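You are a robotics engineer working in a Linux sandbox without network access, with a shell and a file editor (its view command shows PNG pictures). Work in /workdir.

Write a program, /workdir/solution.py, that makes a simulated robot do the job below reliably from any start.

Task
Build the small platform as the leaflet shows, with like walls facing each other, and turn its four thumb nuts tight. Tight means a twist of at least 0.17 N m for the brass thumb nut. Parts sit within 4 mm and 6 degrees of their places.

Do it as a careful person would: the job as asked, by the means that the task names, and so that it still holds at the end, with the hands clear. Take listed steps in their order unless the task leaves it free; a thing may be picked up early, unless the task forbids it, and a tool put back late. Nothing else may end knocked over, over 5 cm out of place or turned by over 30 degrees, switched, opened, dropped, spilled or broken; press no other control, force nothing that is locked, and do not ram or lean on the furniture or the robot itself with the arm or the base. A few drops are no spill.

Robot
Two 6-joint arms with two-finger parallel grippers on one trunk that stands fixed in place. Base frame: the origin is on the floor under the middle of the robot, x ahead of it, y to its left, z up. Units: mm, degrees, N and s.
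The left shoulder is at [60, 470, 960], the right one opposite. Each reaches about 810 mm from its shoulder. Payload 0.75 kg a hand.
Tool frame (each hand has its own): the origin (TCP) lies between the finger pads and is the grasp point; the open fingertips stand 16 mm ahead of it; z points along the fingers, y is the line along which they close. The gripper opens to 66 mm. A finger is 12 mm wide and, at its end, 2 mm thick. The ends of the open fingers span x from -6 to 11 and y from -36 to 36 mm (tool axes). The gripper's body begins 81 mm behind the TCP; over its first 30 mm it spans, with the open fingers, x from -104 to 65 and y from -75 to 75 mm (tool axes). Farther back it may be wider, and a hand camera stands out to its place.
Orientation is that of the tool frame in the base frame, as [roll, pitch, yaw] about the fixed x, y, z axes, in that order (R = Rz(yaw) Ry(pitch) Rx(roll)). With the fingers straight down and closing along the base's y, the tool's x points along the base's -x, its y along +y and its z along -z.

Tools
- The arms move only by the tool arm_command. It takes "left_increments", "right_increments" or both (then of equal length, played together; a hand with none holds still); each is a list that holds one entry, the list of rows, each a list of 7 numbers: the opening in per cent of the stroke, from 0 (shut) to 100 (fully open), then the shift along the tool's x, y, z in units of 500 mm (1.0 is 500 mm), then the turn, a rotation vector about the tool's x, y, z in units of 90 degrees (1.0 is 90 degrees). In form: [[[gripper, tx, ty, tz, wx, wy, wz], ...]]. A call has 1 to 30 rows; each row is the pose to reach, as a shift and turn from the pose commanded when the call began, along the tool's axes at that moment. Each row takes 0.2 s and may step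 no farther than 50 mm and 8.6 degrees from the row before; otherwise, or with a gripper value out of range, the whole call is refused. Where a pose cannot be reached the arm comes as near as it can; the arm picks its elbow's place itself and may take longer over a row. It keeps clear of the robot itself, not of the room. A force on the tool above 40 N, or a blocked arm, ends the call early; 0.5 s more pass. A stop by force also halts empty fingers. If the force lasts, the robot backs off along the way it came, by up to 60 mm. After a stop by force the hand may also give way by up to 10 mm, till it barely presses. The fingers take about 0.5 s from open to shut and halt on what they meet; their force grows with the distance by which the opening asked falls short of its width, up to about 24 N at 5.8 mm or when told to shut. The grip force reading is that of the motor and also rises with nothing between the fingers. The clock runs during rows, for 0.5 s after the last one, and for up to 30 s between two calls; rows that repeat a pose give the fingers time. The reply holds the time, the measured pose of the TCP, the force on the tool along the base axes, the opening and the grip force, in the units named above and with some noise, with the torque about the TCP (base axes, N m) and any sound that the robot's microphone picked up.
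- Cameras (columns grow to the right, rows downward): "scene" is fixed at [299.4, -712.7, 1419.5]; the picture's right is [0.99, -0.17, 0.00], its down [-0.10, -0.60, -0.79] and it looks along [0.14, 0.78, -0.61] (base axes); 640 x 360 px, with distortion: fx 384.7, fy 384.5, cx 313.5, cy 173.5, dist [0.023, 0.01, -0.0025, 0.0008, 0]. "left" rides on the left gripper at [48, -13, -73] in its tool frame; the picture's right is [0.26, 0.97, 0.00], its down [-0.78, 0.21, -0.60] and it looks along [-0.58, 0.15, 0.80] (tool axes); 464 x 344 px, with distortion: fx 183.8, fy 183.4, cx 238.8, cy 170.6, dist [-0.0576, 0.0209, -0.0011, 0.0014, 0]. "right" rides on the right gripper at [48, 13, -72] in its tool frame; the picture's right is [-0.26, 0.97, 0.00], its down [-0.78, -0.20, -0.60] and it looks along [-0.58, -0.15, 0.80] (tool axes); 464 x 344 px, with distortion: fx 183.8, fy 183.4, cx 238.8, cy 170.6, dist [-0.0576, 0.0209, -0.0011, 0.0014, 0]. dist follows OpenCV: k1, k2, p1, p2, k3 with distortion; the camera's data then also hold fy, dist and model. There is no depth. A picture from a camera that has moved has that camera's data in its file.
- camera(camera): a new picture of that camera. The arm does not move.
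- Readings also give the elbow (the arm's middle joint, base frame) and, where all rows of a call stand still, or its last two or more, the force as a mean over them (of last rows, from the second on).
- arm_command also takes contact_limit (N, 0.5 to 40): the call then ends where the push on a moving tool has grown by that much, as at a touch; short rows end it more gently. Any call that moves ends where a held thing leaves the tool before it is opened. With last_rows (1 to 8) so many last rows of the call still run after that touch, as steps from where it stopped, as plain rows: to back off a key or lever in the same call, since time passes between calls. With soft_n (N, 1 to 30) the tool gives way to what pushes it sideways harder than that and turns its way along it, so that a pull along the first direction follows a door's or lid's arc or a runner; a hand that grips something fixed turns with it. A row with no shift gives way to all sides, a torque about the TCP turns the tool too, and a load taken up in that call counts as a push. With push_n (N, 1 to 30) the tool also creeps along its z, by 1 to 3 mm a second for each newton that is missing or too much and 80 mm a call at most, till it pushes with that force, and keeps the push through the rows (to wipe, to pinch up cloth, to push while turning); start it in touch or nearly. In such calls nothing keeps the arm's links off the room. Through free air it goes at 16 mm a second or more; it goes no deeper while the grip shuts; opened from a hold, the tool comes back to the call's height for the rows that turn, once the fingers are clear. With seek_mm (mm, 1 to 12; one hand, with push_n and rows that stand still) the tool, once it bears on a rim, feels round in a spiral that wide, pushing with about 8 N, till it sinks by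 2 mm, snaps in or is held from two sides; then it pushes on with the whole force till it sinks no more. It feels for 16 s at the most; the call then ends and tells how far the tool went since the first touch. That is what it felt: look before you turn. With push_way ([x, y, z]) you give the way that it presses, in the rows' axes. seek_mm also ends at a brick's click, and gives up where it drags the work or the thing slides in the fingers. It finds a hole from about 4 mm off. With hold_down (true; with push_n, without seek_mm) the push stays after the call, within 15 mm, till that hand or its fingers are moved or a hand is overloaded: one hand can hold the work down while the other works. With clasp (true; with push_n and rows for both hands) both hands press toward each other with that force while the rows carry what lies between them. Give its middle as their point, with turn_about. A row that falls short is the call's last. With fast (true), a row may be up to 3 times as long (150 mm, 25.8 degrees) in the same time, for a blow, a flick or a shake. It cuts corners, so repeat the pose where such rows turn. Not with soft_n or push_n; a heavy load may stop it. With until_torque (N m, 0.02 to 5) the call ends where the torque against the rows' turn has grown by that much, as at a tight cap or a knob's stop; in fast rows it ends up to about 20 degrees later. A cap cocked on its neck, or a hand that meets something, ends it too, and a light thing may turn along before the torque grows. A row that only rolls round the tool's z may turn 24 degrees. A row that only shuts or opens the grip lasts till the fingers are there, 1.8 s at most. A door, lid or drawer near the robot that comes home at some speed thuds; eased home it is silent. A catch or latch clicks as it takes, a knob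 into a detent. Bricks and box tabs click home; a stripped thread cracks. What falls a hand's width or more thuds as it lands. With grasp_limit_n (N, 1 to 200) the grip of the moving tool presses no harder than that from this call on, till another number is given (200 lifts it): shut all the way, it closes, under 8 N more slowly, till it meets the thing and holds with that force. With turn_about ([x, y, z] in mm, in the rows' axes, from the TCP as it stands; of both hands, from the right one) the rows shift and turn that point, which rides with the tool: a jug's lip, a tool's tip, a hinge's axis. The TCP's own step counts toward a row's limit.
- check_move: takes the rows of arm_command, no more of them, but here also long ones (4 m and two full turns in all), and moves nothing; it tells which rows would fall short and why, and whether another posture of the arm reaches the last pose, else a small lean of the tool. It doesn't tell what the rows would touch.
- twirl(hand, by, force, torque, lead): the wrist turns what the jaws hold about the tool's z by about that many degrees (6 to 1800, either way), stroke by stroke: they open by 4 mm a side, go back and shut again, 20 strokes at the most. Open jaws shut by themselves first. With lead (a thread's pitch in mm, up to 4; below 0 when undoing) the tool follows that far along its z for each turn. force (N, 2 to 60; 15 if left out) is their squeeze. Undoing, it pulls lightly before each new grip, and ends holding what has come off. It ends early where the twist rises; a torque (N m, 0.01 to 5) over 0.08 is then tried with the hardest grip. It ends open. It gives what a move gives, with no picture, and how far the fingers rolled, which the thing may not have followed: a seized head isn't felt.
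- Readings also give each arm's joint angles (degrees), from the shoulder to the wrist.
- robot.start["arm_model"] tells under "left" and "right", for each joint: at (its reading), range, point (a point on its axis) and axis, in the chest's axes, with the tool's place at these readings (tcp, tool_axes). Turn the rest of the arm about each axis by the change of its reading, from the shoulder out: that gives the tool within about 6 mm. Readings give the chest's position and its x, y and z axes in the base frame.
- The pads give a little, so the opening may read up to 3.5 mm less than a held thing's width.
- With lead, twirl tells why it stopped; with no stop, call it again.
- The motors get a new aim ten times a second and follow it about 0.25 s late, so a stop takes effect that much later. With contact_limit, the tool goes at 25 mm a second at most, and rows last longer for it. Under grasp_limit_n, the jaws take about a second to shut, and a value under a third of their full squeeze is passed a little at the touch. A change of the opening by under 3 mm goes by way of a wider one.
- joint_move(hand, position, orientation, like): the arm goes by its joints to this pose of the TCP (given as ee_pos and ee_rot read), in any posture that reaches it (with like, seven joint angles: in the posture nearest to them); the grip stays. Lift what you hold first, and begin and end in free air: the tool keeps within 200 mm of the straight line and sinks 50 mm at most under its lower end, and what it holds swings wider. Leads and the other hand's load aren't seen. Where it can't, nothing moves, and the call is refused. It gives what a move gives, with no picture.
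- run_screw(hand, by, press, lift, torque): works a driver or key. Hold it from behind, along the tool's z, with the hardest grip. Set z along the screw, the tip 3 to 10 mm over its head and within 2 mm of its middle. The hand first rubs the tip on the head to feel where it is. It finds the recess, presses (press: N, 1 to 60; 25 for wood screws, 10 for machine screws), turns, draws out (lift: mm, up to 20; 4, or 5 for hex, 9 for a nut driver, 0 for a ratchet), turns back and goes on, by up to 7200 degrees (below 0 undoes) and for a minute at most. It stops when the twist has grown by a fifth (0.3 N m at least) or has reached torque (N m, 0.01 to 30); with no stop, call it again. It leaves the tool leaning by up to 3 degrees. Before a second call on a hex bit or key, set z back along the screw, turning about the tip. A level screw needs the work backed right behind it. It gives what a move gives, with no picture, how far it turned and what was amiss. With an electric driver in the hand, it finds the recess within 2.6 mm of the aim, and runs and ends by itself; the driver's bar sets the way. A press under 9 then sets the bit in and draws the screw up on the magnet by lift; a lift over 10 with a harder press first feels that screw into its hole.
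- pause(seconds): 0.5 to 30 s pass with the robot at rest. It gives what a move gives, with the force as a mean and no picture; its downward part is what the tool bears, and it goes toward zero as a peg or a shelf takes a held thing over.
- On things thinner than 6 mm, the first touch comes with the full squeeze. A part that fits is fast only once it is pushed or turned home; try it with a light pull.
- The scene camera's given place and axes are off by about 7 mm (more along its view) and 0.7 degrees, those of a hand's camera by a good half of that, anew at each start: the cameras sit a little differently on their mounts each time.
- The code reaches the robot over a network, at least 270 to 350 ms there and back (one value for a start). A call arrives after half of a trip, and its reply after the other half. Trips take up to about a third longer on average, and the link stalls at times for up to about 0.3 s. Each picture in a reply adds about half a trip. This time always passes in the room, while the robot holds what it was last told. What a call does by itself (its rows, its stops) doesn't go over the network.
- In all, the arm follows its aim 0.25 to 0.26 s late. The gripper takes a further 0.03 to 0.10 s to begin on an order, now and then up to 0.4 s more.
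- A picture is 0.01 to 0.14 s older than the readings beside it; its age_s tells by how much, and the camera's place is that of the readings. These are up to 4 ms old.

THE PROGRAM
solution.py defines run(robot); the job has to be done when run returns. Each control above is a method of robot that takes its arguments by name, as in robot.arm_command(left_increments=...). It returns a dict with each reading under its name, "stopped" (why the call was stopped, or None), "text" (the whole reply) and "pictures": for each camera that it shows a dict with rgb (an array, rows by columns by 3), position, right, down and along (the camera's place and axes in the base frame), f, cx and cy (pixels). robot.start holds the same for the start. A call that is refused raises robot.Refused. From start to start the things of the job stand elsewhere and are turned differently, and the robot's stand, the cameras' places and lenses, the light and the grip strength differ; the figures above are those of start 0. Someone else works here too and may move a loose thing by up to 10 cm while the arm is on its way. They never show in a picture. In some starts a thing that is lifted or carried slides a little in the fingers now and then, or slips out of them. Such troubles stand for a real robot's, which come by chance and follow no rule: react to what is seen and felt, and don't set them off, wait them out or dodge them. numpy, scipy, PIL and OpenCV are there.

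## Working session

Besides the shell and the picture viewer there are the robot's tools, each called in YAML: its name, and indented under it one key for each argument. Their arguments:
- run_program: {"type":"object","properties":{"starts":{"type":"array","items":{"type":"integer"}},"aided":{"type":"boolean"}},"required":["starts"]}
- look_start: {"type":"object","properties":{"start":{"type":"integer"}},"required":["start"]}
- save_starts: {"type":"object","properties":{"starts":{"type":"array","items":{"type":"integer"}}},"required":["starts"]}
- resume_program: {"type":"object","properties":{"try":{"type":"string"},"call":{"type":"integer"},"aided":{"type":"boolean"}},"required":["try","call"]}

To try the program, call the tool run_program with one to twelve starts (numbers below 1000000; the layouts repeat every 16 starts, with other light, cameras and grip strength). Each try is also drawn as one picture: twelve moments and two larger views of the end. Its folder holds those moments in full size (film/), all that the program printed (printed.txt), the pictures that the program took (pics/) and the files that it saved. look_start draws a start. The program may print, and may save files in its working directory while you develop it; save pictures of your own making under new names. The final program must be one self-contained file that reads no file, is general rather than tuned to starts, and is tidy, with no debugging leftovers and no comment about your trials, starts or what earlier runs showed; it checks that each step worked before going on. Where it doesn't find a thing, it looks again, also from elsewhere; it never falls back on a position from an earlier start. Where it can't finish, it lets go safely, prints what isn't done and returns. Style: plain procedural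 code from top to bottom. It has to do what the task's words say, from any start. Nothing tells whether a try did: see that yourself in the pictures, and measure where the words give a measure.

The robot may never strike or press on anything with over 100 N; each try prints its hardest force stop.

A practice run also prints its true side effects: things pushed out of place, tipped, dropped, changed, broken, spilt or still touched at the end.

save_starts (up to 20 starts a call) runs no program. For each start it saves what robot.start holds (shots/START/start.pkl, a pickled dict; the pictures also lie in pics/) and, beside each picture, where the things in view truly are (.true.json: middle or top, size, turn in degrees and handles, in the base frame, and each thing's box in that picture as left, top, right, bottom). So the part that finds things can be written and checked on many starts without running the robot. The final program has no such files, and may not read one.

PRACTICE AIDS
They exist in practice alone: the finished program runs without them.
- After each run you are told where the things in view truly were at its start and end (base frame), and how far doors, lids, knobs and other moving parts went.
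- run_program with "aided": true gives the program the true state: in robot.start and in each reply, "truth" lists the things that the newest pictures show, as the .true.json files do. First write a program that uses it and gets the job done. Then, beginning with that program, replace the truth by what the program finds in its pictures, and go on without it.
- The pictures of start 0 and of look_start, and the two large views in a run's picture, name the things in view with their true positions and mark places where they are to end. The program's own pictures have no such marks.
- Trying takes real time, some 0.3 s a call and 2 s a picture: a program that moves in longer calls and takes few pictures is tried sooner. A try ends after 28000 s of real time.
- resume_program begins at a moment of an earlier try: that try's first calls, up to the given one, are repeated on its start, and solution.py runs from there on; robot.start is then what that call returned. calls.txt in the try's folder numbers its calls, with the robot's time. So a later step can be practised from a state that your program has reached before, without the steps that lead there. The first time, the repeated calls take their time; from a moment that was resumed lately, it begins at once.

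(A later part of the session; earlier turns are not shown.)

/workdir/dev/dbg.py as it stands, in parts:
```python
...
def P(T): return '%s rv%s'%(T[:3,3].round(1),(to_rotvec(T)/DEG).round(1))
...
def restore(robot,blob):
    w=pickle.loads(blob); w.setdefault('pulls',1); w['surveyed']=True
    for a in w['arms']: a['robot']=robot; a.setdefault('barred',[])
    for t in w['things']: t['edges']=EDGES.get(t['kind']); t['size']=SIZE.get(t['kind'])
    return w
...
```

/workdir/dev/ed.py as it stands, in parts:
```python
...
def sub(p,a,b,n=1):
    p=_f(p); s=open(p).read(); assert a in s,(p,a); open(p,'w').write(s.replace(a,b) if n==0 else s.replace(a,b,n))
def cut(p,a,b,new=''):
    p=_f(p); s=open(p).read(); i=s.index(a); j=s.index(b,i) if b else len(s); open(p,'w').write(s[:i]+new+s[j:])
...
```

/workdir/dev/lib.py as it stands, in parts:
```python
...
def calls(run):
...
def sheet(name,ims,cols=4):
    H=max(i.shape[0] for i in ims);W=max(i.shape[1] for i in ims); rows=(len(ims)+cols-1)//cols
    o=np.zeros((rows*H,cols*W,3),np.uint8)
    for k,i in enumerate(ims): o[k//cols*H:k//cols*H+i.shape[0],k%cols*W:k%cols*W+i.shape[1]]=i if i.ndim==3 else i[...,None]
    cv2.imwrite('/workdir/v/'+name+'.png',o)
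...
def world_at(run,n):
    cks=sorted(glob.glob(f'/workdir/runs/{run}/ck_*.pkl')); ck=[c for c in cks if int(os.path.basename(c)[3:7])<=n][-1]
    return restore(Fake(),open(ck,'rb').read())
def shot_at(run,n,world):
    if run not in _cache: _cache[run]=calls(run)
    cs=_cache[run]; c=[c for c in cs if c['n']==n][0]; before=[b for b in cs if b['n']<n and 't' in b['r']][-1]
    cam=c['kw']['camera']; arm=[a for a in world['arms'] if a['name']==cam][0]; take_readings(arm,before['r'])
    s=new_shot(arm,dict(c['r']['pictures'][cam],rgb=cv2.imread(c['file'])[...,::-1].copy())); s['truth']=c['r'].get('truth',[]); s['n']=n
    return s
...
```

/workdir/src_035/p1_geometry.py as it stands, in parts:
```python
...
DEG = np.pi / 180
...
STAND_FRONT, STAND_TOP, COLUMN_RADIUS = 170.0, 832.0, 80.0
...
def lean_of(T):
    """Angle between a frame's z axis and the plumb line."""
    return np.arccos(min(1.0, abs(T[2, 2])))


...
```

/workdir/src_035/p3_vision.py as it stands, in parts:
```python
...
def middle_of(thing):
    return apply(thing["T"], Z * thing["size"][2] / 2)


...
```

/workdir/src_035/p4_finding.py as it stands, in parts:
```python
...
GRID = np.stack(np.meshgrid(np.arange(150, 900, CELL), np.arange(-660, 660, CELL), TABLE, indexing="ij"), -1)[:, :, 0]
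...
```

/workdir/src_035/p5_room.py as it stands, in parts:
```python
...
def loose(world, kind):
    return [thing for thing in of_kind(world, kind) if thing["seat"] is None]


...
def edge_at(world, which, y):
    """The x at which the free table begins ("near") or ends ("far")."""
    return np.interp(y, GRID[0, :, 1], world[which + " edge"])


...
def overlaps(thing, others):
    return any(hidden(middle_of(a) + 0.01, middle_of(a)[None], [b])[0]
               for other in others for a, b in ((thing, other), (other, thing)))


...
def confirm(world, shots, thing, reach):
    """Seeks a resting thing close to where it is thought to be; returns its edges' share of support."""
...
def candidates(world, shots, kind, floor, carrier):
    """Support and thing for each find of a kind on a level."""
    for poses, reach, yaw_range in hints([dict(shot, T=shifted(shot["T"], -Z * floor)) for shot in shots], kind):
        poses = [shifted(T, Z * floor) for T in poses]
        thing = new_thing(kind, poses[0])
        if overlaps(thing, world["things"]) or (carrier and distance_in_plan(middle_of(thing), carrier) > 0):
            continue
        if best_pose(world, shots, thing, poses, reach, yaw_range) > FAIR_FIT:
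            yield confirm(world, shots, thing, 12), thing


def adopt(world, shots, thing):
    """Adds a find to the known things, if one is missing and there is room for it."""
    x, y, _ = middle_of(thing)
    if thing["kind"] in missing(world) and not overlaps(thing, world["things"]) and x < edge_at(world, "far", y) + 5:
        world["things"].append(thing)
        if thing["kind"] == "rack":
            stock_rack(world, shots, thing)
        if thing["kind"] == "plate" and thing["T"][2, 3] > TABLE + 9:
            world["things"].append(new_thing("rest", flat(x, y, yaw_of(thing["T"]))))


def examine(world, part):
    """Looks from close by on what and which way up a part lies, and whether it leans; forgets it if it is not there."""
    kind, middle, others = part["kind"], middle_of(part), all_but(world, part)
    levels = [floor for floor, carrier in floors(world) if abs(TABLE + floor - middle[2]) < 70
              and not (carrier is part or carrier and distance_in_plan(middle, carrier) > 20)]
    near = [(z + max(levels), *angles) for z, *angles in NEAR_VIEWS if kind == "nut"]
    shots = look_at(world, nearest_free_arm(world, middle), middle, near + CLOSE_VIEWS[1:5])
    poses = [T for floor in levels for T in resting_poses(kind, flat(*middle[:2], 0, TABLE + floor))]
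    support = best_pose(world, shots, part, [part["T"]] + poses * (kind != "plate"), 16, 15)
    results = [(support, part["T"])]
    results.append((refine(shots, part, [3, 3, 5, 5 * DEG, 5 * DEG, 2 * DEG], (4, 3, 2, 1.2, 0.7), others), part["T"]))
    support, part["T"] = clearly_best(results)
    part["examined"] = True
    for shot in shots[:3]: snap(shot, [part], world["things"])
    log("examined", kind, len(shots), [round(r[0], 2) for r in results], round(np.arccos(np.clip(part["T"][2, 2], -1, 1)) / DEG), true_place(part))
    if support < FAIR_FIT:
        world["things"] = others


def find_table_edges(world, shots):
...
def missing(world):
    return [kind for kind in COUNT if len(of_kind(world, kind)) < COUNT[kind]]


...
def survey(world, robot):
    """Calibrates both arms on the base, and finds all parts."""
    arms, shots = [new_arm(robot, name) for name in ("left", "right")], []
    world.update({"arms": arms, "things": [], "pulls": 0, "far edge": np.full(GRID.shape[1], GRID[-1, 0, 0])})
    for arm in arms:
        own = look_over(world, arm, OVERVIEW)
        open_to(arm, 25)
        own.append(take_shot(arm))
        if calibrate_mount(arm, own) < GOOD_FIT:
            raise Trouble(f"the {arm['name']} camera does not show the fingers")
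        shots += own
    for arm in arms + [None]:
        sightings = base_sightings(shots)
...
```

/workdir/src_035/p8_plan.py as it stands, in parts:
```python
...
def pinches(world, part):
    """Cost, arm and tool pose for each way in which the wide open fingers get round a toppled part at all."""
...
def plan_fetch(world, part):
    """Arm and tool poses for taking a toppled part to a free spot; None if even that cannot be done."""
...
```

```bash
cd /workdir; cat src/p8_plan.py
```

```text
# ---------------------------------------------------------------- which part goes where, by which arm

TRACK_MARGIN = 22.0
MOST_SHIFTS, MOST_PULLS = 6, 8


def free_seats(world, kind, seats=None):
    taken = [part["seat"][:2, 3] for part in seated(world, kind)]
    return [seat for seat in seats or SEATS[kind] if all(np.linalg.norm(seat[:2, 3] - place) > 5 for place in taken)]


def in_the_way(part, track):
    return any(distance_in_plan(apply(part["T"], box_corners(part)), ghost).min() < TRACK_MARGIN for ghost in track)


def match(world, parts, seats, track=()):
    """Pairs parts with seats, easiest first. Each pair names the arms that serve its seat and, if one of them
    can also pick the part up, how."""
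    if not (parts and seats):
        return []
    ends = [[ways_to_seat(world, arm, parts[0], seat) for arm in world["arms"]] for seat in seats]
    table = []
    for part in parts:
        picks = [{} if in_the_way(part, track) else ways_to_pick(world, arm, part) for arm in world["arms"]]
        table.append([])
        for seat_ends in ends:
            users = [arm for arm, end in zip(world["arms"], seat_ends) if end]
            remoteness = min([np.linalg.norm(middle_of(part) - arm["shoulder"]) for arm in users] + [2000])
            options = [{"cost": IMPOSSIBLE + (remoteness / 200) ** 2, "arm": None}]
            for arm, start, end in zip(world["arms"], picks, seat_ends):
                options += [{"cost": start[n][0] + 2 * end[n][0], "arm": arm, "from": start[n][1], "grasp": n,
                             "seat": inverse(world["base"]["T"]) @ end[n][1]} for n in start if n in end]
            table[-1].append(dict(min(options, key=lambda option: option["cost"]), part=part, users=users))
    rows, columns = linear_sum_assignment([[pair["cost"] for pair in row] for row in table])
    return sorted((table[row][column] for row, column in zip(rows, columns)), key=lambda pair: pair["cost"])


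def free_spots(world, part, users, track):
    """Poses in which a part could stand, on the table or, a panel, in the rack; and how ill each suits the users."""
    others = all_but(world, part) + list(track)
    if part["kind"] == "panel":
        spots = np.array([rack["T"] @ slot for rack in of_kind(world, "rack") for slot in RACK_SLOTS])
        rooms = [distance_in_plan(spots[:, :3, 3], thing) for thing in others if thing["kind"] != "rack"]
    else:
        points = GRID[::5, 35:-35:5].reshape(-1, 3)
        spots = np.array([flat(*point[:2], heading_to(nearest_of(users, point), point)) for point in points])
        near, far = (edge_at(world, which, points[:, 1]) for which in ("near", "far"))
        rooms = [distance_in_plan(points, thing) for thing in others] + [points[:, 0] - near, far - points[:, 0]]
        rooms = np.subtract(rooms, part["size"][0])
    room, moved = np.min(rooms, 0), np.linalg.norm(spots[:, :2, 3] - middle_of(part)[:2], axis=1)
    reach = np.min([np.linalg.norm(spots[:, :2, 3] - arm["shoulder"][:2], axis=1) for arm in users], 0)
    costs = np.maximum(abs(reach - 430) - 110, 0) / 8 + 4 * ramp(room, 73, 28) + moved / 200
    usable = (room > 28) & ((moved > 30) | toppled(part))
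    return spots[usable], costs[usable]


def ways_to_leave(world, arm, part, spot, numbers):
    """Grasp, cost and pose for each way to stand a part on a spot or, if it has toppled, to lay it there so that it
    can be stood up next."""
    found = [(number, cost, T) for number, (cost, T) in ways(world, arm, part, spot, numbers, 25).items()]
    for yaw in range(30, 360, 60) if toppled(part) and not found and part["kind"] != "panel" else ():
        lying = spot @ flat(0, 0, yaw * DEG, 0) @ on_its_side(part["kind"])
        if ways(world, arm, part, spot, ways(world, arm, part, lying, range(len(GRASPS[part["kind"]])), 35), 25):
            found += [(number, cost + 30, T) for number, (cost, T) in ways(world, arm, part, lying, numbers, 25).items()]
    return found


def plan_shift(world, part, users, track):
    """A way to put a part where one of the users has it within easy reach; None if there is none."""
    spots, costs = free_spots(world, part, users, track)
    options = []
    for arm in world["arms"]:
        picks = ways_to_pick(world, arm, part)
        span = np.linalg.norm(spots[:, :2, 3] - arm["shoulder"][:2], axis=1)
        limit = max([WRIST_REACH - 10 + HAND * abs(GRASPS[part["kind"]][n]["T"][0, 2]) for n in picks] + [0])
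        usable = np.flatnonzero(span < limit)
        ranked = usable[np.argsort((costs + 5 * ramp(span, 560, 760))[usable])]
        for k in np.r_[ranked[:8], ranked[8:120:16]]:
            options += [(costs[k] + picks[n][0] + cost, arm, picks[n][1], n, T)
                        for n, cost, T in ways_to_leave(world, arm, part, spots[k], picks)]
    return min(options, key=lambda option: option[0])[1:] if options else None


def squared(part, T):
    """The pose into which a lying post swings when the fingers shut on it from T. A nut stays as it is."""
    skew = wrap(np.angle(in_plan(T[:3, 1]) / in_plan(part["T"][:3, 2])) + 90 * DEG, np.pi) * (part["kind"] == "post")
    return twisted(part["T"], np.r_[0, 0, 0, Z * skew], apply(inverse(part["T"]) @ T, Z * FINGERTIP))


def pinches(world, part):
    """Cost, arm and tool pose for each way in which the wide open fingers get round a toppled part at all."""
    post, top = part["kind"] == "post", apply(part["T"], box_corners(part))[:, 2].max()
    for arm, along, depth in product(world["arms"], (24, 50, 76) if post else [8], (18, 9) if post else [18]):
        tips = np.r_[apply(part["T"], Z * along)[:2], max(top - depth, TABLE + 5)]
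        for swing, tilt in product(range(-90, 91, 15), range(0, 46, 5)):
            R = pointing(heading_to(arm, tips) + swing * DEG, tilt * DEG)
            T = pose(R, tips - R @ [3, 0, FINGERTIP])
            if not liftable(arm, T):
                continue
            room = min(hand_room(world, arm, raised(arm, T, up), STROKE, world["things"]) for up in (0, 40, 80))
            points = apply(squared(part, T), surface_points(part))
            jostles = room_around(world, np.c_[points, np.zeros(len(points))], all_but(world, part)) < 1
            if room > 2:
                swept = np.linalg.norm(points - apply(part["T"], surface_points(part)), axis=1).max()
                yield tilt / 10 + abs(along - 50) / 8 - depth - room + jostles * swept, arm, T


def plan_fetch(world, part):
    """Arm and tool poses for taking a toppled part to a free spot; None if even that cannot be done."""
    for _, arm, T in sorted(pinches(world, part), key=lambda pinch: pinch[0])[:6]:
        spots, costs = free_spots(world, part, [arm], [])
        middle = middle_of(dict(part, T=squared(part, T)))
        for spot in spots[np.argsort(costs)[:200]]:
            R = pointing(yaw_of(spot), lean_of(T))
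            end = pose(R, np.r_[spot[:2, 3], middle[2]] - R @ apply(inverse(T), middle))
            if liftable(arm, end) and hand_room(world, arm, end, STROKE, all_but(world, part)) > 3:
                return arm, T, end
    return None


def fetch(world, part, arm, start, end):
    """Pinches a toppled part that no proper grasp reaches, and lays it down where one does."""
    log("fetch", part["kind"], arm["name"], P(start), P(end))
    arm["opening"] = STROKE
    travel(world, arm, raised(arm, start, 45))
    lower(arm, start)
    for gap in (58, 50, 42, 34):
        open_to(arm, gap)
    part["T"] = squared(part, start)
    take_hold(arm, part)
    log("  shut", arm["gap"], miss(arm, start))
    move(arm, raised(arm, start, 35), 6)
    if arm["gap"] < 10:
        raise Trouble(f"the {part['kind']} is not in the fingers")
    travel(world, arm, raised(arm, end, 35))
    lower(arm, end)
    let_go(arm)
    part["T"] = end @ inverse(start) @ part["home"]
    examine(world, part)


def shift_one(world, pairs, track=()):
    """Brings the part of one of these pairs nearer to an arm that serves its seat; tells whether it did."""
    for pair in pairs:
        part = pair["part"]
        if part.get("shifts", 0) >= MOST_SHIFTS:
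            continue
        plan = plan_shift(world, part, pair["users"] or world["arms"], track)
        makeshift = not plan and toppled(part) and part["kind"] in ("post", "nut") and plan_fetch(world, part)
        if plan or makeshift:
            part["shifts"] = part.get("shifts", 0) + 1
            if plan:
                arm, start, number, end = plan
                pick(world, arm, part, start, number)
                put_down(world, arm, end)
            else:
                fetch(world, part, *makeshift)
            return True
    return False


def hindrances(world, track):
    """Pairs whose part lies in the base's track, or could not be seated from where it is once the platform stands
    at the track's end."""
    here = world["base"]["T"]
    put_base(world, track[-1]["T"])
    pairs = match(world, loose(world, "post"), free_seats(world, "post"), track[1:])
    world["things"].append(new_thing("platform", track[-1]["T"]))
    pairs += match(world, loose(world, "nut"), free_seats(world, "nut"), track[1:])
    world["things"].pop()
    put_base(world, here)
    return [pair for pair in pairs if not pair["arm"]]


# ---------------------------------------------------------------- drawing the base within reach
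# Places on the table are complex numbers here.

TRAIL = 76.0  # the base's friction resists turning as if it all acted this far from the middle


def in_plan(points):
    return points[..., 0] + 1j * points[..., 1]


def wrist_places(world, kind, seats):
    """Arm, cost and place of the wrist, relative to the base, for each way to bring a part over one of these seats.
    Panels and plate must be seated with the grasp by which they are picked up."""
    grasps = [(arm, number) for arm in world["arms"] for number in range(len(GRASPS[kind]))]
    if kind in ("panel", "plate"):
        picks = [{(arm["name"], n) for arm in world["arms"] for n in ways_to_pick(world, arm, part)
                  if GRASPS[kind][n]["seats"]} for part in loose(world, kind)]
        grasps = [(arm, n) for arm, n in grasps if all((arm["name"], n) in each for each in picks if each)] or grasps
    return [[(arm, GRASPS[kind][n]["cost"], apply(same @ GRASPS[kind][n]["T"], -Z * HAND) + Z * (ENTRY[kind] + 8))
             for same in alike(kind, seat)[:TURNS_ALIKE[kind]] for arm, n in grasps if GRASPS[kind][n]["seats"]]
            for seat in seats]


def demands(world):
    """The wrist places for each thing that is still to be done on the base."""
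    wanted = [places for kind in ("post", "panel") for places in wrist_places(world, kind, free_seats(world, kind))]
    if loose(world, "plate"):
        wanted += 2 * [sum(wrist_places(world, "plate", [SEATS["plate"][pair] for pair in white_pairs(world)]), [])]
    rods = free_seats(world, "nut") + [nut["seat"] for nut in seated(world, "nut") if "twist" not in nut]
    return wanted + [[(arm, 0, seat[:3, 3] + Z * (FINGERTIP + HAND)) for arm in world["arms"]] for seat in rods]


def footing(world, centres, yaws):
    """How far the base's feet, which are under its rods, stand from the table's edge."""
    feet = np.multiply.outer(in_plan(CORNERS * ROD_AT), np.exp(1j * yaws)) + centres
    return np.min(feet.real - edge_at(world, "near", feet.imag), 0)


def awkwardness(world, wanted, centres, yaws):
    """How near the table's edge the base would be at each of these places, and how much the hands would have to tilt
    and stretch."""
    total = np.interp(footing(world, centres, yaws), [0, 8, 15, 22, 30], [300, 30, 6, 1, 0])
    turns = np.exp(1j * yaws)
    for places in wanted:
        costs = []
        for arm, cost, wrist in places:
            away = centres + in_plan(wrist) * turns - in_plan(arm["shoulder"])
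            span = np.hypot(abs(away), TABLE + wrist[2] - arm["shoulder"][2])
            costs.append(cost + np.interp(span, [560, 588, WRIST_REACH, 1400], [0, 1, 12, 112]))
        total = total + np.min(costs, 0)
    return total


def white_pairs(world):
    """Which of the two pairs of facing sides may take the white walls."""
    for panel in seated(world, "panel"):
        return [int((abs(panel["seat"][0, 3]) > 30) == (panel["colour"] == "white"))]
    return [0, 1]


def trail(base, corner, legs):
    """Step by step, the rod's places and the base's places and turns while the rod is led along two legs."""
    yaw = np.full(legs.shape[1], yaw_of(base["T"]))
    rod = in_plan(base["T"][:3, 3]) + corner * np.exp(1j * yaw)
    rods, yaws = [rod], [yaw]
    for step in np.repeat(legs / 8, 8, axis=0):
        lever = corner * np.exp(1j * yaws[-1])
        yaws.append(yaws[-1] + (lever.conj() * step).imag / (abs(corner) ** 2 + TRAIL ** 2))
        rods.append(rods[-1] + step)
    return np.array(rods), np.array(rods) - corner * np.exp(1j * np.array(yaws)), np.array(yaws)


def pull_costs(world, wanted, movable, corner, legs):
    rods, centres, yaws = trail(world["base"], corner, legs)
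    pushed = np.sum(np.maximum(-(np.diff(rods, axis=0).conj() * (rods - centres)[1:]).real, 0), 0) / abs(corner)
    doubt = 2 * DEG + 0.08 * np.sum(abs(np.diff(yaws, axis=0)), 0) + pushed * 0.1 * DEG
    costs = np.mean([awkwardness(world, wanted, rods[-1] - corner * np.exp(1j * yaw), yaw)
                     for yaw in (yaws[-1] - doubt, yaws[-1] + doubt)], 0)
    span = np.min([abs(rods - in_plan(arm["shoulder"])).max(0) for arm in world["arms"]], 0)
    costs += abs(legs).sum(0) / 150 + pushed / 30 + 2 * ramp(span, 580, 680) + 1000 * (span > 700)
    for thing in world["things"]:
        if thing["seat"] is None and thing is not world["base"]:
            outline = np.unique(np.round(in_plan(apply(thing["T"], surface_points(thing, 25)))))
            local = (outline - centres[..., None]) * np.exp(-1j * yaws)[..., None]
            room = np.maximum(abs(local.real), abs(local.imag)).min(2) - SIZE["base"][0]
            if any(thing is other for other in movable):
                costs += 1.5 * (room.min(0) < TRACK_MARGIN)
            else:
                costs += 3 * ramp(room[1:].min(0), 35, 5) + 1000 * (room.min(0) < min(room[0, 0] - 1, 6))
    corners = centres[..., None] + in_plan(CORNERS * SIZE["base"]) * np.exp(1j * yaws)[..., None]
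    inside = footing(world, centres, yaws)
    behind = (corners.real - edge_at(world, "far", corners.imag)).max(2)
    return costs + 1000 * ((inside.min(0) < min(inside[0, 0] - 1, 18)) | (behind.max(0) > max(behind[0, 0] + 3, -20)))


def plan_pull(world):
    """The rod's way and the base's track for the best pull on a rod; no way if none is worth the trouble."""
    base, wanted, chance = world["base"], demands(world), np.random.default_rng(0)
    movable = [part for part in loose(world, "post") + loose(world, "nut")
               if part.get("shifts", 0) < MOST_SHIFTS and any(ways_to_pick(world, arm, part) for arm in world["arms"])]
    least = awkwardness(world, wanted, in_plan(base["T"][:3, 3]), yaw_of(base["T"])) - (5 if world["pulls"] else 2.5)
    log("awkward", round(least, 1))
    way, track = [], [new_thing("base", base["T"])]
    for corner in in_plan(CORNERS * ROD_AT) if least > 0 and world["pulls"] < MOST_PULLS else []:
        legs = np.zeros((2, 40))
        for spread in (90, 40, 20, 10, 5):
            scatter = in_plan(chance.normal(size=(2, 1200, 2))) * chance.uniform(0, 1.5 * spread, 1200)
            legs = np.hstack([legs, np.repeat(legs, 30, axis=1) + scatter])
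            costs = pull_costs(world, wanted, movable, corner, legs)
            legs = legs[:, np.argsort(costs)[:40]]
        if costs.min() < least:
            rods, centres, yaws = (values[:, 0] for values in trail(base, corner, legs[:, :1]))
            least, way = costs.min(), [np.array([rod.real, rod.imag, TABLE + ROD_TOP - 5]) for rod in rods[::8]]
            track = [new_thing("base", flat(centre.real, centre.imag, yaw)) for centre, yaw in zip(centres, yaws)]
    if way: log("pull plan", round(least, 1), np.array(way)[:, :2].round().tolist(), P(track[-1]["T"]))
    return way, track


def pull(world, way, goal):
    """Takes a rod by its tip and draws the base along."""
    def span(arm, point):
        return np.linalg.norm(point - arm["shoulder"])

    arm = min(world["arms"], key=lambda each: max(span(each, point) for point in way))
    farthest = max(way, key=lambda point: span(arm, point))
    poses = [shifted(hand_on(arm, farthest, [3, 0, 12]), point - farthest) for point in way]
    rod = apply(inverse(world["base"]["T"]), way[0])
    arm["opening"] = 44
    world["pulls"] += 1
    travel(world, arm, raised(arm, poses[0], 45))
    sight_base(world, take_shot(arm))
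    poses[0] = shifted(poses[0], apply(world["base"]["T"], rod) - way[0])
    move(arm, shifted(poses[0], Z * 3), 6)
    nudge_to(arm, poses[0], 1.5)
    open_to(arm, 0)
    log("pull", arm["name"], round(lean_of(poses[0]) / DEG), "gap", arm["gap"])
    for T in poses[1:]:
        if arm["gap"] < 1:
            raise Trouble("the rod is not between the fingers")
        move(arm, T, 6)
        log("  leg", miss(arm, T), arm["gap"], arm["force"])
    put_base(world, shifted(goal, miss(arm, poses[-1]) * [1, 1, 0]))
    open_to(arm, 44)
    move(arm, raised(arm, tool_at(arm), 45), 10)
    locate_base(world, arm)
```

```bash
cd /workdir; cat dev/i3.py; cat dev/i4.py; python3 dev/i3.py 035_start86; cat dev/lib.py | head -40; cat dev/ed.py
```

```text
exec(open('/workdir/dev/lib.py').read())
def tl(kind,n):
    G=GRASPS[kind][n]['T']; return round(np.arctan2(G[0,2],-G[2,2])/DEG)
for run in sys.argv[1:]:
    w=world_at(run,9999); print(run,'base',P(w['base']['T']),'near',w['near edge'][165].round())
    for p in loose(w,'post')+loose(w,'nut'):
        print(' ',p['kind'],middle_of(p).round(),'axis',p['T'][:3,2].round(2),'shifts',p.get('shifts'),[[tl(p['kind'],n) for n in ways_to_pick(w,a,p)] for a in w['arms']])
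# toppled parts at realistic places: is there a plan?
exec(open('/workdir/dev/lib.py').read())
log=lambda *a:None
import re
rng=np.random.default_rng(int(sys.argv[1])); kind=sys.argv[3]; posture=sys.argv[4]
runs=[d[5:] for d in sorted(glob.glob('runs/032_start*')+glob.glob('runs/029_start*')) if not d.endswith('34')]
picks=[(r,n,l) for r in runs for n,l in lines(r,'pick '+kind)]
def cases(N):
  for trial in range(N):
    r,n,l=picks[rng.integers(len(picks))]; w=world_at(r,n)
    home=np.array([float(x) for x in re.findall(r'\[(.*?)\]',l)[1].split()])
    p=min(loose(w,kind),key=lambda p:np.linalg.norm(p['T'][:3,3]-home))
    for _ in range(50):
        a=rng.uniform(0,6.3); d=rng.uniform(55,105) if kind=='post' else rng.uniform(10,60) if posture=='down' else rng.uniform(10,200)
        p['T']=flat(*(home+turn(Z,a)@X*d)[:2],a+(rng.normal()*.4 if kind=='post' else rng.uniform(0,6.3)))@(on_its_side(kind) if posture=='side' else upside_down(kind))
        pts=apply(p['T'],surface_points(p)); room,nb=min((distance_in_plan(pts,t).min(),t['kind']) for t in all_but(w,p))
        if room>0 and np.all(pts[:,0]<np.interp(pts[:,1],GRID[0,:,1],w['far edge'])): break
    yield r,n,w,p,room,nb
if __name__=='__main__':
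  tally={}
  for r,n,w,p,room,nb in cases(int(sys.argv[2])):
    m=middle_of(p); out=[]; ax=p['T'][:3,2].copy()
    if m[0]<w['near edge'][165]: out=['FLOOR']
    else:
      for _ in range(5):
        if not toppled(p): out.append('OK'); break
        pl=plan_shift(w,p,w['arms'],())
        if not pl and len(loose(w,'post'))>1:
            for o,s in zip([o for o in loose(w,'post') if o is not p],free_seats(w,'post')): o['seat']=s
            put_base(w,world_at(r,9999)['base']['T'] if min(distance_in_plan(apply(p['T'],surface_points(p)),world_at(r,9999)['base']))>5 else w['base']['T']); pl=plan_shift(w,p,w['arms'],())
        if not pl:
            t=time.time(); rk=plan_fetch(w,p)
            if rk:
                sk=np.arcsin(rk[1][:3,1]@p['T'][:3,2]); out.append('fetch%d/%d(%.0fs)'%(lean_of(rk[1])/DEG+.5,sk/DEG,time.time()-t)); p['T']=rk[2]@inverse(rk[1])@squared(p,rk[1]); continue
        if not pl: out.append('NOPLAN'+('-picks' if any(ways_to_pick(w,a,p) for a in w['arms']) else '')); break
        a,s,k,T=pl; G=GRASPS[kind][k]['T']; out.append('%s%d'%(a['name'][0],np.arctan2(G[0,2],-G[2,2])/DEG)); p['T']=T
    tally[out[-1]]=tally.get(out[-1],0)+1
    arm=nearest_of(w['arms'],m); v=(m-arm['shoulder'])*[1,1,0]
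    if out[-1] not in('OK','FLOOR') or 'fetch' in str(out): print(r,n,m[:2].round(),'r',round(np.linalg.norm(v)),'ang',round(np.arccos(abs(unit(v)@ax))/DEG),'room',round(room),nb,*out,flush=True)
  print(tally)
035_start86 base [391.   22.1 740. ] rv[ 0.  0. 81.] near 270.0
  nut [668. -34. 748.] axis [ 0.  0. -1.] shifts None [[], []]
import os; os.environ['OPENBLAS_NUM_THREADS']='1'
import glob,pickle,json,sys,time
for f in sorted(glob.glob('/workdir/src/p[0-9]*.py'))+['/workdir/dev/dbg.py']: exec(compile(open(f).read(),f,'exec'))
def calls(run):
    out=[]
    with open(f'/workdir/runs/{run}/log.pkl','rb') as f:
        while True:
            try: out.append(pickle.load(f))
            except EOFError: break
    pics=sorted((p for p in glob.glob(f'/workdir/runs/{run}/pics/*.png') if '/000_' not in p),key=lambda p:int(os.path.basename(p).split('_')[0]))
    for c,p in zip([c for c in out if c['name']=='camera'],pics): c['file']=p
    return out
class Fake:
    Refused=KeyError
    def pause(s,**k): return dict(s.start,stopped=None)
    joint_move=pause
def load(run):
    cs=calls(run); rb=Fake(); rb.start=cs[0]['r']
    arms={n:new_arm(rb,n) for n in('left','right')}; shots=[]; truth={}
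    for c in cs:
        if 't' in c['r']:
            for a in arms.values(): take_readings(a,c['r'])
        if c['name']=='camera':
            cam=c['kw']['camera']
            for t in c['r'].get('truth',[]): truth[t['name'],tuple(t['centre'])]=t
            if cam!='scene':
                s=new_shot(arms[cam],dict(c['r']['pictures'][cam],rgb=cv2.imread(c['file'])[...,::-1].copy())); s['tag']=c['tag']; s['file']=c['file']; shots.append(s)
    return list(arms.values()),shots,list(truth.values())
def sheet(name,ims,cols=4):
    H=max(i.shape[0] for i in ims);W=max(i.shape[1] for i in ims); rows=(len(ims)+cols-1)//cols
    o=np.zeros((rows*H,cols*W,3),np.uint8)
    for k,i in enumerate(ims): o[k//cols*H:k//cols*H+i.shape[0],k%cols*W:k%cols*W+i.shape[1]]=i if i.ndim==3 else i[...,None]
    cv2.imwrite('/workdir/v/'+name+'.png',o)
def loadcal(st):
    arms,shots,truth=load('010_start%s'%st); cal,B=pickle.load(open(f'/workdir/runs/010_start{st}/cal.pkl','rb'))
    for a,(o,s,m) in zip(arms,cal): a.update(offsets=o,shoulder=s,mount=m)
    for s in shots: place_shot(s); mask_fingers(s)
    return arms,shots,truth,new_thing('base',B)
def show(arms):
    for a in arms:
import os; os.chdir('/workdir')
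def sub(p,a,b,n=1):
    p=_f(p); s=open(p).read(); assert a in s,(p,a); open(p,'w').write(s.replace(a,b) if n==0 else s.replace(a,b,n))
def cut(p,a,b,new=''):
    p=_f(p); s=open(p).read(); i=s.index(a); j=s.index(b,i) if b else len(s); open(p,'w').write(s[:i]+new+s[j:])
def _f(p):
    import glob
    return glob.glob('src/p%s_*.py'%p)[0] if isinstance(p,int) else p
```

```bash
cd /workdir; python3 - <<'E'
exec(open('dev/ed.py').read())
sub(8,'range(0, 46, 5))','range(0, 71, 5))')
E
cat > dev/j1.py <<'E'
exec(open('/workdir/dev/lib.py').read())
w=world_at('035_start86',9999); p=loose(w,'nut')[0]
t=time.time(); ps=sorted(pinches(w,p),key=lambda p:p[0]); print(len(ps),time.time()-t)
for c,a,T in ps[:6]: print(round(c,1),a['name'],round(lean_of(T)/DEG),P(T))
r=plan_fetch(w,p); print(r and (P(r[1]),P(r[2])))
E
python3 dev/j1.py; python3 dev/i4.py 1 25 nut down; sed -n 1,400p src/p3_vision.py
```

```text
0 0.013838529586791992
None
{'OK': 25}
# ---------------------------------------------------------------- edge models
# A model is a table of edge points: place, direction, the normals of the two faces that meet there,
# and, for the outline of a round bar, its signed radius (the place is then on the axis).

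def straight_edge(a, b, face1, face2, count, radius=0.0, trim=0.0):
    a, b = np.array(a, float), np.array(b, float)
    along = trim + (1 - 2 * trim) * (np.arange(count)[:, None] + 0.5) / count
    return np.hstack([a + along * (b - a), np.tile(np.r_[unit(b - a), face1, face2, radius], (count, 1))])


def round_bar(a, b, radius, count):
    return np.vstack([straight_edge(a, b, Z, Z, count, side * radius) for side in (1, -1)])


def round_edge(centre, radius, count, face, outer=False, undercut=0.0):
    angles = np.arange(count) * 2 * np.pi / count
    out, faces = np.c_[np.cos(angles), np.sin(angles), np.zeros(count)], np.tile(face, (count, 1))
    sides = unit(out - undercut * Z) if outer else faces
    return np.hstack([centre + radius * out, np.cross(Z, out), sides, faces, np.zeros((count, 1))])


def square_edge(centre, half_x, half_y, counts, face, outer=False):
    corners = centre + CORNERS * [half_x, half_y, 0]
    return np.vstack([straight_edge(corners[k], corners[(k + 1) % 4], out if outer else face, face, counts[k % 2])
                      for k, out in enumerate([Y, -X, -Y, X])])


def block_edges(kind, counts):
    half_x, half_y, height = SIZE[kind]
    uprights = [straight_edge(c * [half_x, half_y, 0], c * [half_x, half_y, 0] + Z * height, c * X, c * Y, counts[2])
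                for c in CORNERS]
    return np.vstack([square_edge(Z * height, half_x, half_y, counts, Z, True),
                      square_edge(Z * 0, half_x, half_y, counts, -Z, True)] + uprights)


def moved_edges(edges, T):
    return np.hstack([apply(T, edges[:, :3]), (edges[:, 3:12].reshape(-1, 3) @ T[:3, :3].T).reshape(-1, 9), edges[:, 12:]])


def fourfold(parts):
    return np.vstack([moved_edges(np.vstack(parts), flat(0, 0, k * 90 * DEG, 0)) for k in range(4)])


def post_edges():
    half, slot, floor = 12.4, 3.5, 6.5
    side = [straight_edge([half, half, 0], [half, half, 100], X, Y, 16)]
    side += [straight_edge([half, s * slot, 0], [half, s * slot, 100], X, X, 8) for s in (1, -1)]
    for z, face in ((0, -Z), (100, Z)):
        side.append(straight_edge([floor, -slot, z], [floor, slot, z], face, face, 1))
        for s in (1, -1):
            side.append(straight_edge([half, s * slot, z], [half, s * half, z], X, face, 3, trim=0.1))
            side.append(straight_edge([half, s * slot, z], [floor, s * slot, z], face, face, 1))
    return np.vstack([fourfold(side), round_edge(Z * 100, 3.6, 8, Z), round_edge(Z * 0, 3.6, 8, -Z)])


def finger_edges(gap):
    edges = []
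    for s in (1, -1):
        far_tip, near_tip, far_root, back_tip, back_root = (np.array(
            [[-1.96, 0, 15.9], [8.06, 0, 15.9], [-26.88, 6.98, -55], [8.06, 2.34, 15.9], [17.1, 20.6, -27.5]])
            + Y * gap / 2) * [1, s, 1]
        edges += [straight_edge(far_tip, far_root, -s * Y, -s * Y, 24, trim=0.03),
                  straight_edge(far_tip, near_tip, -s * Y, -s * Y, 4, trim=0.15),
                  straight_edge(back_tip, back_root, X, X, 16, trim=0.05)]
    return np.vstack(edges)


ROD = np.array([ROD_AT, ROD_AT, 0])
EDGES = {
    "base": np.vstack([block_edges("base", (24, 24, 1)),
                       fourfold([square_edge(ROD + Z * BASE_TOP, 13.4, 13.4, (3, 3), Z),
                                 round_bar(ROD + Z * 16, ROD + Z * 110, 3, 14),
                                 round_bar(ROD + Z * 112, ROD + Z * 126, 3, 6)])]),
    "post": post_edges(),
    "panel": block_edges("panel", (24, 4, 16)),
    "plate": np.vstack([block_edges("plate", (24, 24, 1)), fourfold([round_edge(ROD + Z * 6, 4.3, 10, Z)])]
                       + [square_edge(np.array([0, y, 6]), 20, 12, (7, 5), Z) for y in (26, -26)]),
    "nut": np.vstack([round_edge(Z * 16, 12.1, 24, Z, True), round_edge(Z * 16, 3.35, 10, Z),
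                      round_bar(Z * 4.6, Z * 16, 12.1, 4), round_edge(Z * 4.6, 12.1, 24, -Z, True),
                      round_edge(Z * 0, 9, 18, -Z, True, 0.8), round_edge(Z * 0, 3.35, 10, -Z)]),
}
# The hand's camera sees a held panel edge-on, and only its top corners show how deep it sits.
HELD_EDGES = dict(EDGES, panel=np.vstack(
    [block_edges("panel", (24, 4, 12))]
    + [straight_edge([x, -2.5, 95], [x, 2.5, 95], Z, X * np.sign(x), 8, trim=0.1) for x in (60, -60)]
    + [straight_edge([x, y, 95], [x * 0.6, y, 95], Z, Y * np.sign(y), 6) for x in (60, -60) for y in (2.5, -2.5)]
    + [straight_edge([x, y, 95], [x, y, 75], X * np.sign(x), Y * np.sign(y), 4) for x in (60, -60) for y in (2.5, -2.5)]))
RACK_SLOTS = [pose(np.eye(3), [0, y, 8]) for y in (-60, -20, 20, 60)]
EMPTY_RACK = np.vstack([square_edge(Z * 30, 50, 85, (12, 20), Z, True)]
                       + [square_edge(slot[:3, 3] + Z * 22, 50, 3.2, (10, 1), Z) for slot in RACK_SLOTS])
EDGES["rack"] = np.vstack([square_edge(slot[:3, 3] + Z * 95, 60, 2.5, (16, 1), Z) for slot in RACK_SLOTS]
                          + [straight_edge(slot[:3, 3] + [x, 0, 65], slot[:3, 3] + [x, 0, 95], Z, Z, 6)
                             for slot in RACK_SLOTS for x in (60, -60)])
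# A finger as two convex pieces, with y counted from its pad.
FINGER_PIECES = [
    np.array([[-2, 0, 16], [8, 0, 16], [-2, 2.4, 16], [8, 2.4, 16],
              [-23, 5.8, -43], [20.3, 5.8, -43], [-23, 27, -43], [20.3, 27, -43]]),
    np.array([[x, y, z] for x, z in ((-23, -42), (20, -40), (26, -45), (29, -52), (26, -62), (24, -85), (-24, -85),
                                     (-28, -58)) for y in (6, 33)])]


def new_thing(kind, T, **more):
    return {"kind": kind, "T": T, "edges": EDGES.get(kind), "size": SIZE.get(kind), "seat": None, **more}


def upside_down(kind):
    return pose(turn(Y, np.pi), Z * SIZE[kind][2])


def on_its_side(kind):
    """The pose of a part that lies with its top towards -x."""
    return pose(turn(Y, -90 * DEG), [SIZE[kind][2] / 2, 0, SIZE[kind][0]])


def middle_of(thing):
    return apply(thing["T"], Z * thing["size"][2] / 2)


def box_corners(thing):
    floor = CORNERS * thing["size"]
    return np.vstack([floor, floor + Z * thing["size"][2]])


# ---------------------------------------------------------------- pictures

def to_pixels(shot, points):
    """Pixels of points given in the camera's frame."""
    side = np.hypot(points[..., 0], points[..., 1])
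    depth = np.maximum(points[..., 2], side / 3 + 1e-6)
    x, y = points[..., 0] / depth, points[..., 1] / depth
    k1, k2, p1, p2, k3 = shot["dist"]
    r = x * x + y * y
    gain = 1 + r * (k1 + r * (k2 + r * k3))
    bent = np.stack([x * gain + 2 * p1 * x * y + p2 * (r + 2 * x * x),
                     y * gain + p1 * (r + 2 * y * y) + 2 * p2 * x * y], -1)
    return bent * shot["focal"] + shot["centre"]


def project(shot, points):
    return to_pixels(shot, apply(inverse(shot["T"]), points))


def sample(image, pixels, *layers):
    """The image's values at the nearest pixels; beyond its border, the border's."""
    cols = np.clip(np.rint(pixels[..., 0]), 0, image.shape[1] - 1).astype(np.intp)
    rows = np.clip(np.rint(pixels[..., 1]), 0, image.shape[0] - 1).astype(np.intp)
    return image[(rows, cols) + layers]


def place_shot(shot):
    """Sets a picture's camera pose from its arm's calibration."""
    shot["fingers"]["T"] = tool_at(shot["arm"], shot["q"])
    shot["T"] = shot["fingers"]["T"] @ shot["arm"]["mount"]


def mask_fingers(shot):
    """Notes which pixels show the room and not the hand's own fingers."""
    free = np.zeros(shot["rgb"].shape[:2], np.uint8)
    free[1:-25, 1:-1] = 1
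    for side in (1, -1):
        for piece in FINGER_PIECES:
            corners = apply(inverse(shot["arm"]["mount"]), (piece + Y * shot["gap"] / 2) * [1, side, 1])
            points = np.linspace(corners[:, None], corners[None], 12).reshape(-1, 3)
            pixels = to_pixels(shot, points[points[:, 2] > 0.5 * np.hypot(points[:, 0], points[:, 1])])
            if len(pixels) > 2:
                cv2.fillConvexPoly(free, cv2.convexHull(np.rint(pixels).astype(np.int32)), 0)
    shot["free"] = cv2.erode(free, np.ones((5, 5), np.uint8)) > 0


def ramp(value, low, high):
    return np.clip((value - low) / (high - low), 0, 1)


def colour_maps(rgb):
    """How much each pixel looks like each material, from -1 (the wooden table) to 1."""
    red, green, blue = np.log(cv2.GaussianBlur(rgb.astype(np.float32), (0, 0), 0.7) + 4).transpose(2, 0, 1)
    warmth, yellow = red - blue, green - blue
    lit = ramp(green, 3.2, 3.6)
    plate = ramp(red - green, 0.6, 0.9)
    wood = ramp(warmth, 0.25, 0.5) * (1 - plate) * lit
    usual = np.median(yellow[wood > 0.9]) if np.sum(wood > 0.9) > 500 else 0.55
    maps = {"grey": (1 - wood - plate) * lit - wood, "red": 2 * plate - 1,
            "brass": 2 * ramp(yellow - usual, 0.15, 0.35) * (1 - plate) - 1,
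            "dull": 2 * np.maximum(ramp(yellow / usual, 0.85, 0.55), 1 - lit) - 1}
    return {name: np.float16(values) for name, values in maps.items()}


def edge_maps(channels):
    """For eight directions, how clear an edge running that way lies at or next to each pixel."""
    dx, dy = (cv2.Sobel(channels, -1, *order) / 8 for order in ((1, 0), (0, 1)))
    xx, xy, yy = (np.sum(a * b, 2) / (channels[..., 0] + 0.08) ** 2 for a, b in ((dx, dx), (dx, dy), (dy, dy)))
    maps = []
    for angle in np.arange(8) * np.pi / 8:
        across = xx * np.sin(angle) ** 2 - xy * np.sin(2 * angle) + yy * np.cos(angle) ** 2
        clear = (across / (xx + yy + 1e-9)) ** 3 * across / (across + 0.12 ** 2)
        maps.append(cv2.GaussianBlur(np.uint8(255 * np.clip(clear, 0, 1)), (0, 0), 0.8))
    return np.stack(maps, -1)


def new_shot(arm, picture):
    rgb = np.asarray(picture["rgb"])
    light = (rgb.astype(np.float32) / 128) ** 2.2  # blur is even in linear light, so edges are located there
    channels = light @ np.array([[0.33, 1.5, 0], [0.34, -1.5, 1.5], [0.33, 0, -1.5]], np.float32)
    channels = cv2.GaussianBlur(channels, (0, 0), 0.6)
    shot = {"arm": arm, "q": arm["q"].copy(), "gap": arm["gap"], "rgb": rgb, "dist": np.array(picture["dist"]),
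            "focal": np.array([picture["f"], picture["fy"]]), "centre": np.array([picture["cx"], picture["cy"]]),
            "channels": channels, "edge maps": edge_maps(channels), "colours": colour_maps(rgb),
            "fingers": new_thing("fingers", None, edges=finger_edges(arm["gap"]))}
    place_shot(shot)
    mask_fingers(shot)
    return shot


def take_shot(arm):
    return new_shot(arm, arm["robot"].camera(camera=arm["name"])["pictures"][arm["name"]])


# ---------------------------------------------------------------- fitting models to pictures

def hidden(eye, points, things):
    """Which points lie behind or inside one of the things, seen from the eye."""
    result = np.zeros(len(points), bool)
    for thing in things:
        R = thing["T"][:3, :3]
        half = np.array(thing["size"]) * ([0.75, 0.75, 0.5] if thing["kind"] == "nut" else [1, 1, 0.5]) - 0.7
        start, way = (eye - middle_of(thing)) @ R, (points - eye) @ R + 1e-9
        a, b = (-half - start) / way, (half - start) / way
        enter, leave = np.minimum(a, b).max(1), np.maximum(a, b).min(1)
        result |= (enter < leave) & (enter < 1) & (leave > 0)
    return result


def seen_edges(shot, thing, others):
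    """Places and directions, in the thing's frame, of its edge points that the picture should show."""
    edges, eye = thing["edges"], shot["T"][:3, 3]
    view, way, radius = apply(inverse(thing["T"]), eye) - edges[:, :3], edges[:, 3:6], edges[:, 12:]
    across = view - way * np.sum(view * way, 1, keepdims=True)
    near = np.minimum(abs(radius) / (np.linalg.norm(across, axis=1, keepdims=True) + 1e-6), 1)
    across, view = unit(across), unit(view)
    points = edges[:, :3] + radius * np.sqrt(1 - near ** 2) * np.cross(way, across) + abs(radius) * near * across
    facing = np.maximum(np.sum(view * edges[:, 6:9], 1), np.sum(view * edges[:, 9:12], 1))
    keep = np.where(radius[:, 0] != 0, near[:, 0] < 0.7, facing > 0.06)
    placed = apply(thing["T"], points)
    if thing is not shot["fingers"]:
        keep &= sample(shot["free"], project(shot, placed))
    if keep.any():
        keep[keep] = ~hidden(eye, placed[keep], others)
    return points[keep], way[keep]


def edges_across(shot, pixels, along, width):
    """Offsets and strengths of the picture's edges on short lines across the model's edges."""
    normals = along[:, ::-1] * [1, -1]
    offsets = np.arange(-int(5 * width) - 4, int(5 * width) + 5) * 0.5
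    lines = pixels[:, None] + offsets[None, :, None] * normals[:, None]
    profile = sum(cv2.remap(shot["channels"], (lines + k * along[:, None]).astype(np.float32), None,
                            cv2.INTER_CUBIC, borderMode=cv2.BORDER_REPLICATE) for k in (-1, 0, 1)) / 3
    slope = np.linalg.norm(profile[:, 2:] - profile[:, :-2], axis=2)
    before, here, after = slope[:, :-2], slope[:, 1:-1], slope[:, 2:]
    found = offsets[2:-2] + np.clip(0.25 * (after - before) / np.maximum(2 * here - before - after, 1e-6), -0.25, 0.25)
    contrast = here / (profile[:, 2:-2, 0] + 0.08)
    strength = contrast ** 2 / (contrast ** 2 + 0.1 ** 2) * np.sqrt(np.minimum(contrast / 0.5, 1))
    return normals, found, strength * ((here >= before) & (here > after))


def fit(pairs, place, spread, widths, others):
    """Adjusts parameters until the models' edges lie on the pictures' edges.

    pairs lists (shot, thing); place(x) sets their poses from the parameters, which are expected within
    spread of zero; widths are the search widths in pixels, round by round. Returns for each pair how many
    edge points found support and how many were in view.
    """
    def relative(u):
        place(u * spread)
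        return np.array([(inverse(shot["T"]) @ thing["T"])[:3].ravel() for shot, thing in pairs])

    u = np.zeros(len(spread))
    for width in widths:
        nudged = np.array([relative(u + step) for step in np.eye(len(u)) * 1e-3])
        now = relative(u)
        slopes, found, strength, owner = [], [], [], []
        for k, (shot, thing) in enumerate(pairs):
            points, ways = seen_edges(shot, thing, others)
            if not len(points):
                continue
            M = now[k].reshape(3, 4)
            seen = apply(M, points)
            pixels = to_pixels(shot, seen)
            along = unit(to_pixels(shot, seen + 0.1 * ways @ M[:, :3].T) - pixels)
            normals, offsets, strengths = edges_across(shot, pixels, along, width)
            pull = np.sum((to_pixels(shot, seen[:, None] + 0.01 * np.eye(3)) - pixels[:, None]) * normals[:, None], 2)
            lever = (pull[:, :, None] * np.c_[points, np.ones(len(points))][:, None]).reshape(-1, 12)
            slopes.append(lever @ (nudged[:, k] - now[k]).T * 1e5)
            found.append(offsets)
            strength.append(strengths)
            owner += [k] * len(points)
        if not owner:
            return np.zeros((len(pairs), 2))
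        J, found, strength, change = np.vstack(slopes), np.vstack(found), np.vstack(strength), np.zeros(len(u))
        for _ in range(6):
            weights = strength * np.exp(-0.5 * ((found - (J @ change)[:, None]) / width) ** 2)
            total = weights.sum(1)
            support = total / (total + 0.25)
            weighted = J.T * (support / (4 * width ** 2))
            change = np.linalg.solve(weighted @ J + np.eye(len(u)),
                                     weighted @ ((weights * found).sum(1) / (total + 1e-9)) - u)
        u += change
    place(u * spread)
    return np.c_[np.bincount(owner, support * 1.25, len(pairs)), np.bincount(owner, minlength=len(pairs))]


def share(tally):
    """The share of edge points with support; low where hardly any were in view."""
    return tally[:, 0].sum() / max(tally[:, 1].sum(), 20)


def edge_clarity(shot, pixels, along):
    """How clear an edge runs through each of these pixels in its direction, from 0 to 1."""
    directions = np.rint(np.arctan2(along[..., 1], along[..., 0]) * 8 / np.pi).astype(int) % 8
    return sample(shot["edge maps"], pixels, directions) / np.float32(255)


def search(shots, thing, turns, shifts, others):
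    """Gives a thing the one of these turns and shifts at which its edges match the pictures best; in doubt, the least."""
    start, results = thing["T"], []
    reluctance = 0.03 * np.linalg.norm(shifts, axis=1) / (abs(shifts).max() + 1)
    for rotvec in turns:
        thing["T"] = twisted(start, np.r_[0, 0, 0, rotvec], Z * thing["size"][2] / 2)
        total, count = np.zeros(len(shifts)), 15
        for shot in shots:
            points, ways = seen_edges(shot, thing, others)
            stride = 1 + len(points) // 120
            M = inverse(shot["T"]) @ thing["T"]
            seen = apply(M, points[::stride])
            along = to_pixels(shot, seen + 0.1 * ways[::stride] @ M[:3, :3].T) - to_pixels(shot, seen)
            pixels = to_pixels(shot, np.float32(seen + (shifts @ shot["T"][:3, :3])[:, None]))
            free = sample(shot["free"], pixels) | (thing is shot["fingers"])
            total += np.where(free, edge_clarity(shot, pixels, along), 0.15).sum(1)
            count += len(seen)
        scores = total / count - reluctance
        results.append((scores.max(), shifted(thing["T"], shifts[np.argmax(scores)])))
    thing["T"] = max(results, key=lambda result: result[0])[1]


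def lattice(reach, step):
    """Points step apart that fill a box with these half sides."""
    axes = [np.arange(-int(half / step), int(half / step) + 1) * step for half in reach]
    return np.stack(np.meshgrid(*axes, indexing="ij"), -1).reshape(-1, 3)
```

```bash
cd /workdir; python3 - <<'E'
exec(open('dev/ed.py').read())
sub(8,'range(0, 71, 5))','range(0, 56, 5))')
cut(5,'def adopt(','        world["things"].append(thing)\n        if thing["kind"] == "rack"','''def adopt(world, shots, thing):
    """Adds a find to the known things, if one is missing and there is room for it on the table."""
    x, y, _ = middle_of(thing)
    on_table = edge_at(world, "near", y) - 15 < x < edge_at(world, "far", y) + 5
    if on_table and thing["kind"] in missing(world) and not overlaps(thing, world["things"]):
''')
sub(5,'''            yield confirm(world, shots, thing, 12), thing
''','''            letdowns = sum(np.linalg.norm(middle_of(thing) - place) < 25 for place in world["false finds"])
            yield confirm(world, shots, thing, 12) - 0.08 * letdowns, thing
''')
sub(5,'''        world["things"] = others
''','''        world["things"] = others
        world["false finds"].append(middle)
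''')
sub(5,'''    world.update({"arms": arms, "things": [], "pulls": 0, "far edge": np.full(GRID.shape[1], GRID[-1, 0, 0])})
''','''    world.update({"arms": arms, "things": [], "false finds": [], "pulls": 0,
                  "near edge": np.full(GRID.shape[1], STAND_FRONT + 15), "far edge": GRID[-1, :, 0]})
''')
E
sed -i "s/w.setdefault('pulls',1);/w.setdefault('pulls',1); w.setdefault('false finds',[]);/" dev/dbg.py
cat > dev/j2.py <<'E'
exec(open('/workdir/dev/lib.py').read())
run='035_start90'; w=world_at(run,752)
cs=[c for c in calls(run) if c['name']=='camera' and 718<c['n']<=752 and c['kw']['camera']=='left']
ims=[]
for c in cs:
    s=shot_at(run,c['n'],w) if 0 else None
    im=cv2.imread(c['file']); ims.append(im)
sheet('j2',ims[-6:],3)
E
python3 dev/j2.py; sed -n 40,80p dev/lib.py
```

```text
    for a in arms:
        n=new_arm(a['robot'],a['name']); print('   ',a['name'],a['offsets']/DEG,a['shoulder']-SHOULDER[a['name']],a['mount'][:3,3]-n['mount'][:3,3],to_rotvec(a['mount']@inverse(n['mount']))/DEG)
def series(run,name):
    """commanded joints, read joints, joint torques per call"""
    side=1 if name=='right' else -1; sh=SHOULDER[name]; C=None; out=[]
    for c in calls(run):
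        kw,r=c['kw'],c['r']
        if c['name']=='joint_move' and kw['hand']==name: C=pose(Rotation.from_euler('xyz',kw['orientation'],degrees=True).as_matrix(),kw['position'])
        elif name+'_increments' in kw and C is not None:
            row=np.array(kw[name+'_increments'][0][-1]); C=C@pose(from_rotvec(row[4:]*90*DEG),row[1:4]*500)
        if 't' not in r or C is None: continue
        q=np.delete(r[name+'_joint angles'],2)*[side,1,1,side,1,side]*DEG; T=forward(sh,q)
        J=np.array([np.r_[(forward(sh,q+e)[:3,3]-T[:3,3])/1000,to_rotvec(forward(sh,q+e)@inverse(T))] for e in np.eye(6)*1e-5])*1e5
        out.append((backward(sh,C)/DEG,q/DEG,J@np.r_[r[name+'_wrist_force'],r[name+'_ft_torque']]))
    return [np.array(v) for v in zip(*out)]
def plot(name,panels,W=1500,H=190):
    ims=[]
    for curves in panels:
        im=np.full((H,W,3),255,np.uint8); lo=min(np.min(c) for c in curves); hi=max(np.max(c) for c in curves)+1e-9
        for c,col in zip(curves,[(255,0,0),(0,0,255),(0,160,0),(0,0,0)]):
            p=np.c_[np.linspace(60,W-5,len(c)),H-8-(np.array(c)-lo)/(hi-lo)*(H-16)]; cv2.polylines(im,[p.astype(np.int32)],False,col,1,16)
        cv2.putText(im,'%.2f'%hi,(2,14),0,.45,(0,0,0)); cv2.putText(im,'%.2f'%lo,(2,H-5),0,.45,(0,0,0)); im[-1]=0; ims.append(im)
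    sheet(name,ims,1)
_cache={}
def world_at(run,n):
    cks=sorted(glob.glob(f'/workdir/runs/{run}/ck_*.pkl')); ck=[c for c in cks if int(os.path.basename(c)[3:7])<=n][-1]
    return restore(Fake(),open(ck,'rb').read())
def shot_at(run,n,world):
    if run not in _cache: _cache[run]=calls(run)
    cs=_cache[run]; c=[c for c in cs if c['n']==n][0]; before=[b for b in cs if b['n']<n and 't' in b['r']][-1]
    cam=c['kw']['camera']; arm=[a for a in world['arms'] if a['name']==cam][0]; take_readings(arm,before['r'])
    s=new_shot(arm,dict(c['r']['pictures'][cam],rgb=cv2.imread(c['file'])[...,::-1].copy())); s['truth']=c['r'].get('truth',[]); s['n']=n
    return s
def lines(run,pat):
    import re
    return [(int(l[1:].split()[0]),l.strip()) for l in open(f'/workdir/runs/{run}/log.txt') if l[0]=='[' and re.search(pat,l)]
def to_mine(run):
    """planar rigid map from the true frame to the run's own frame"""
    w=restore(Fake(),open(sorted(glob.glob(f'/workdir/runs/{run}/ck_*'))[0],'rb').read())
    if run not in _cache: _cache[run]=calls(run)
    tr={tuple(t['centre']) for c in _cache[run][:57] for t in c['r'].get('truth',[]) if any(k in t['name'] for k in('post','nut','top plate'))}
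```

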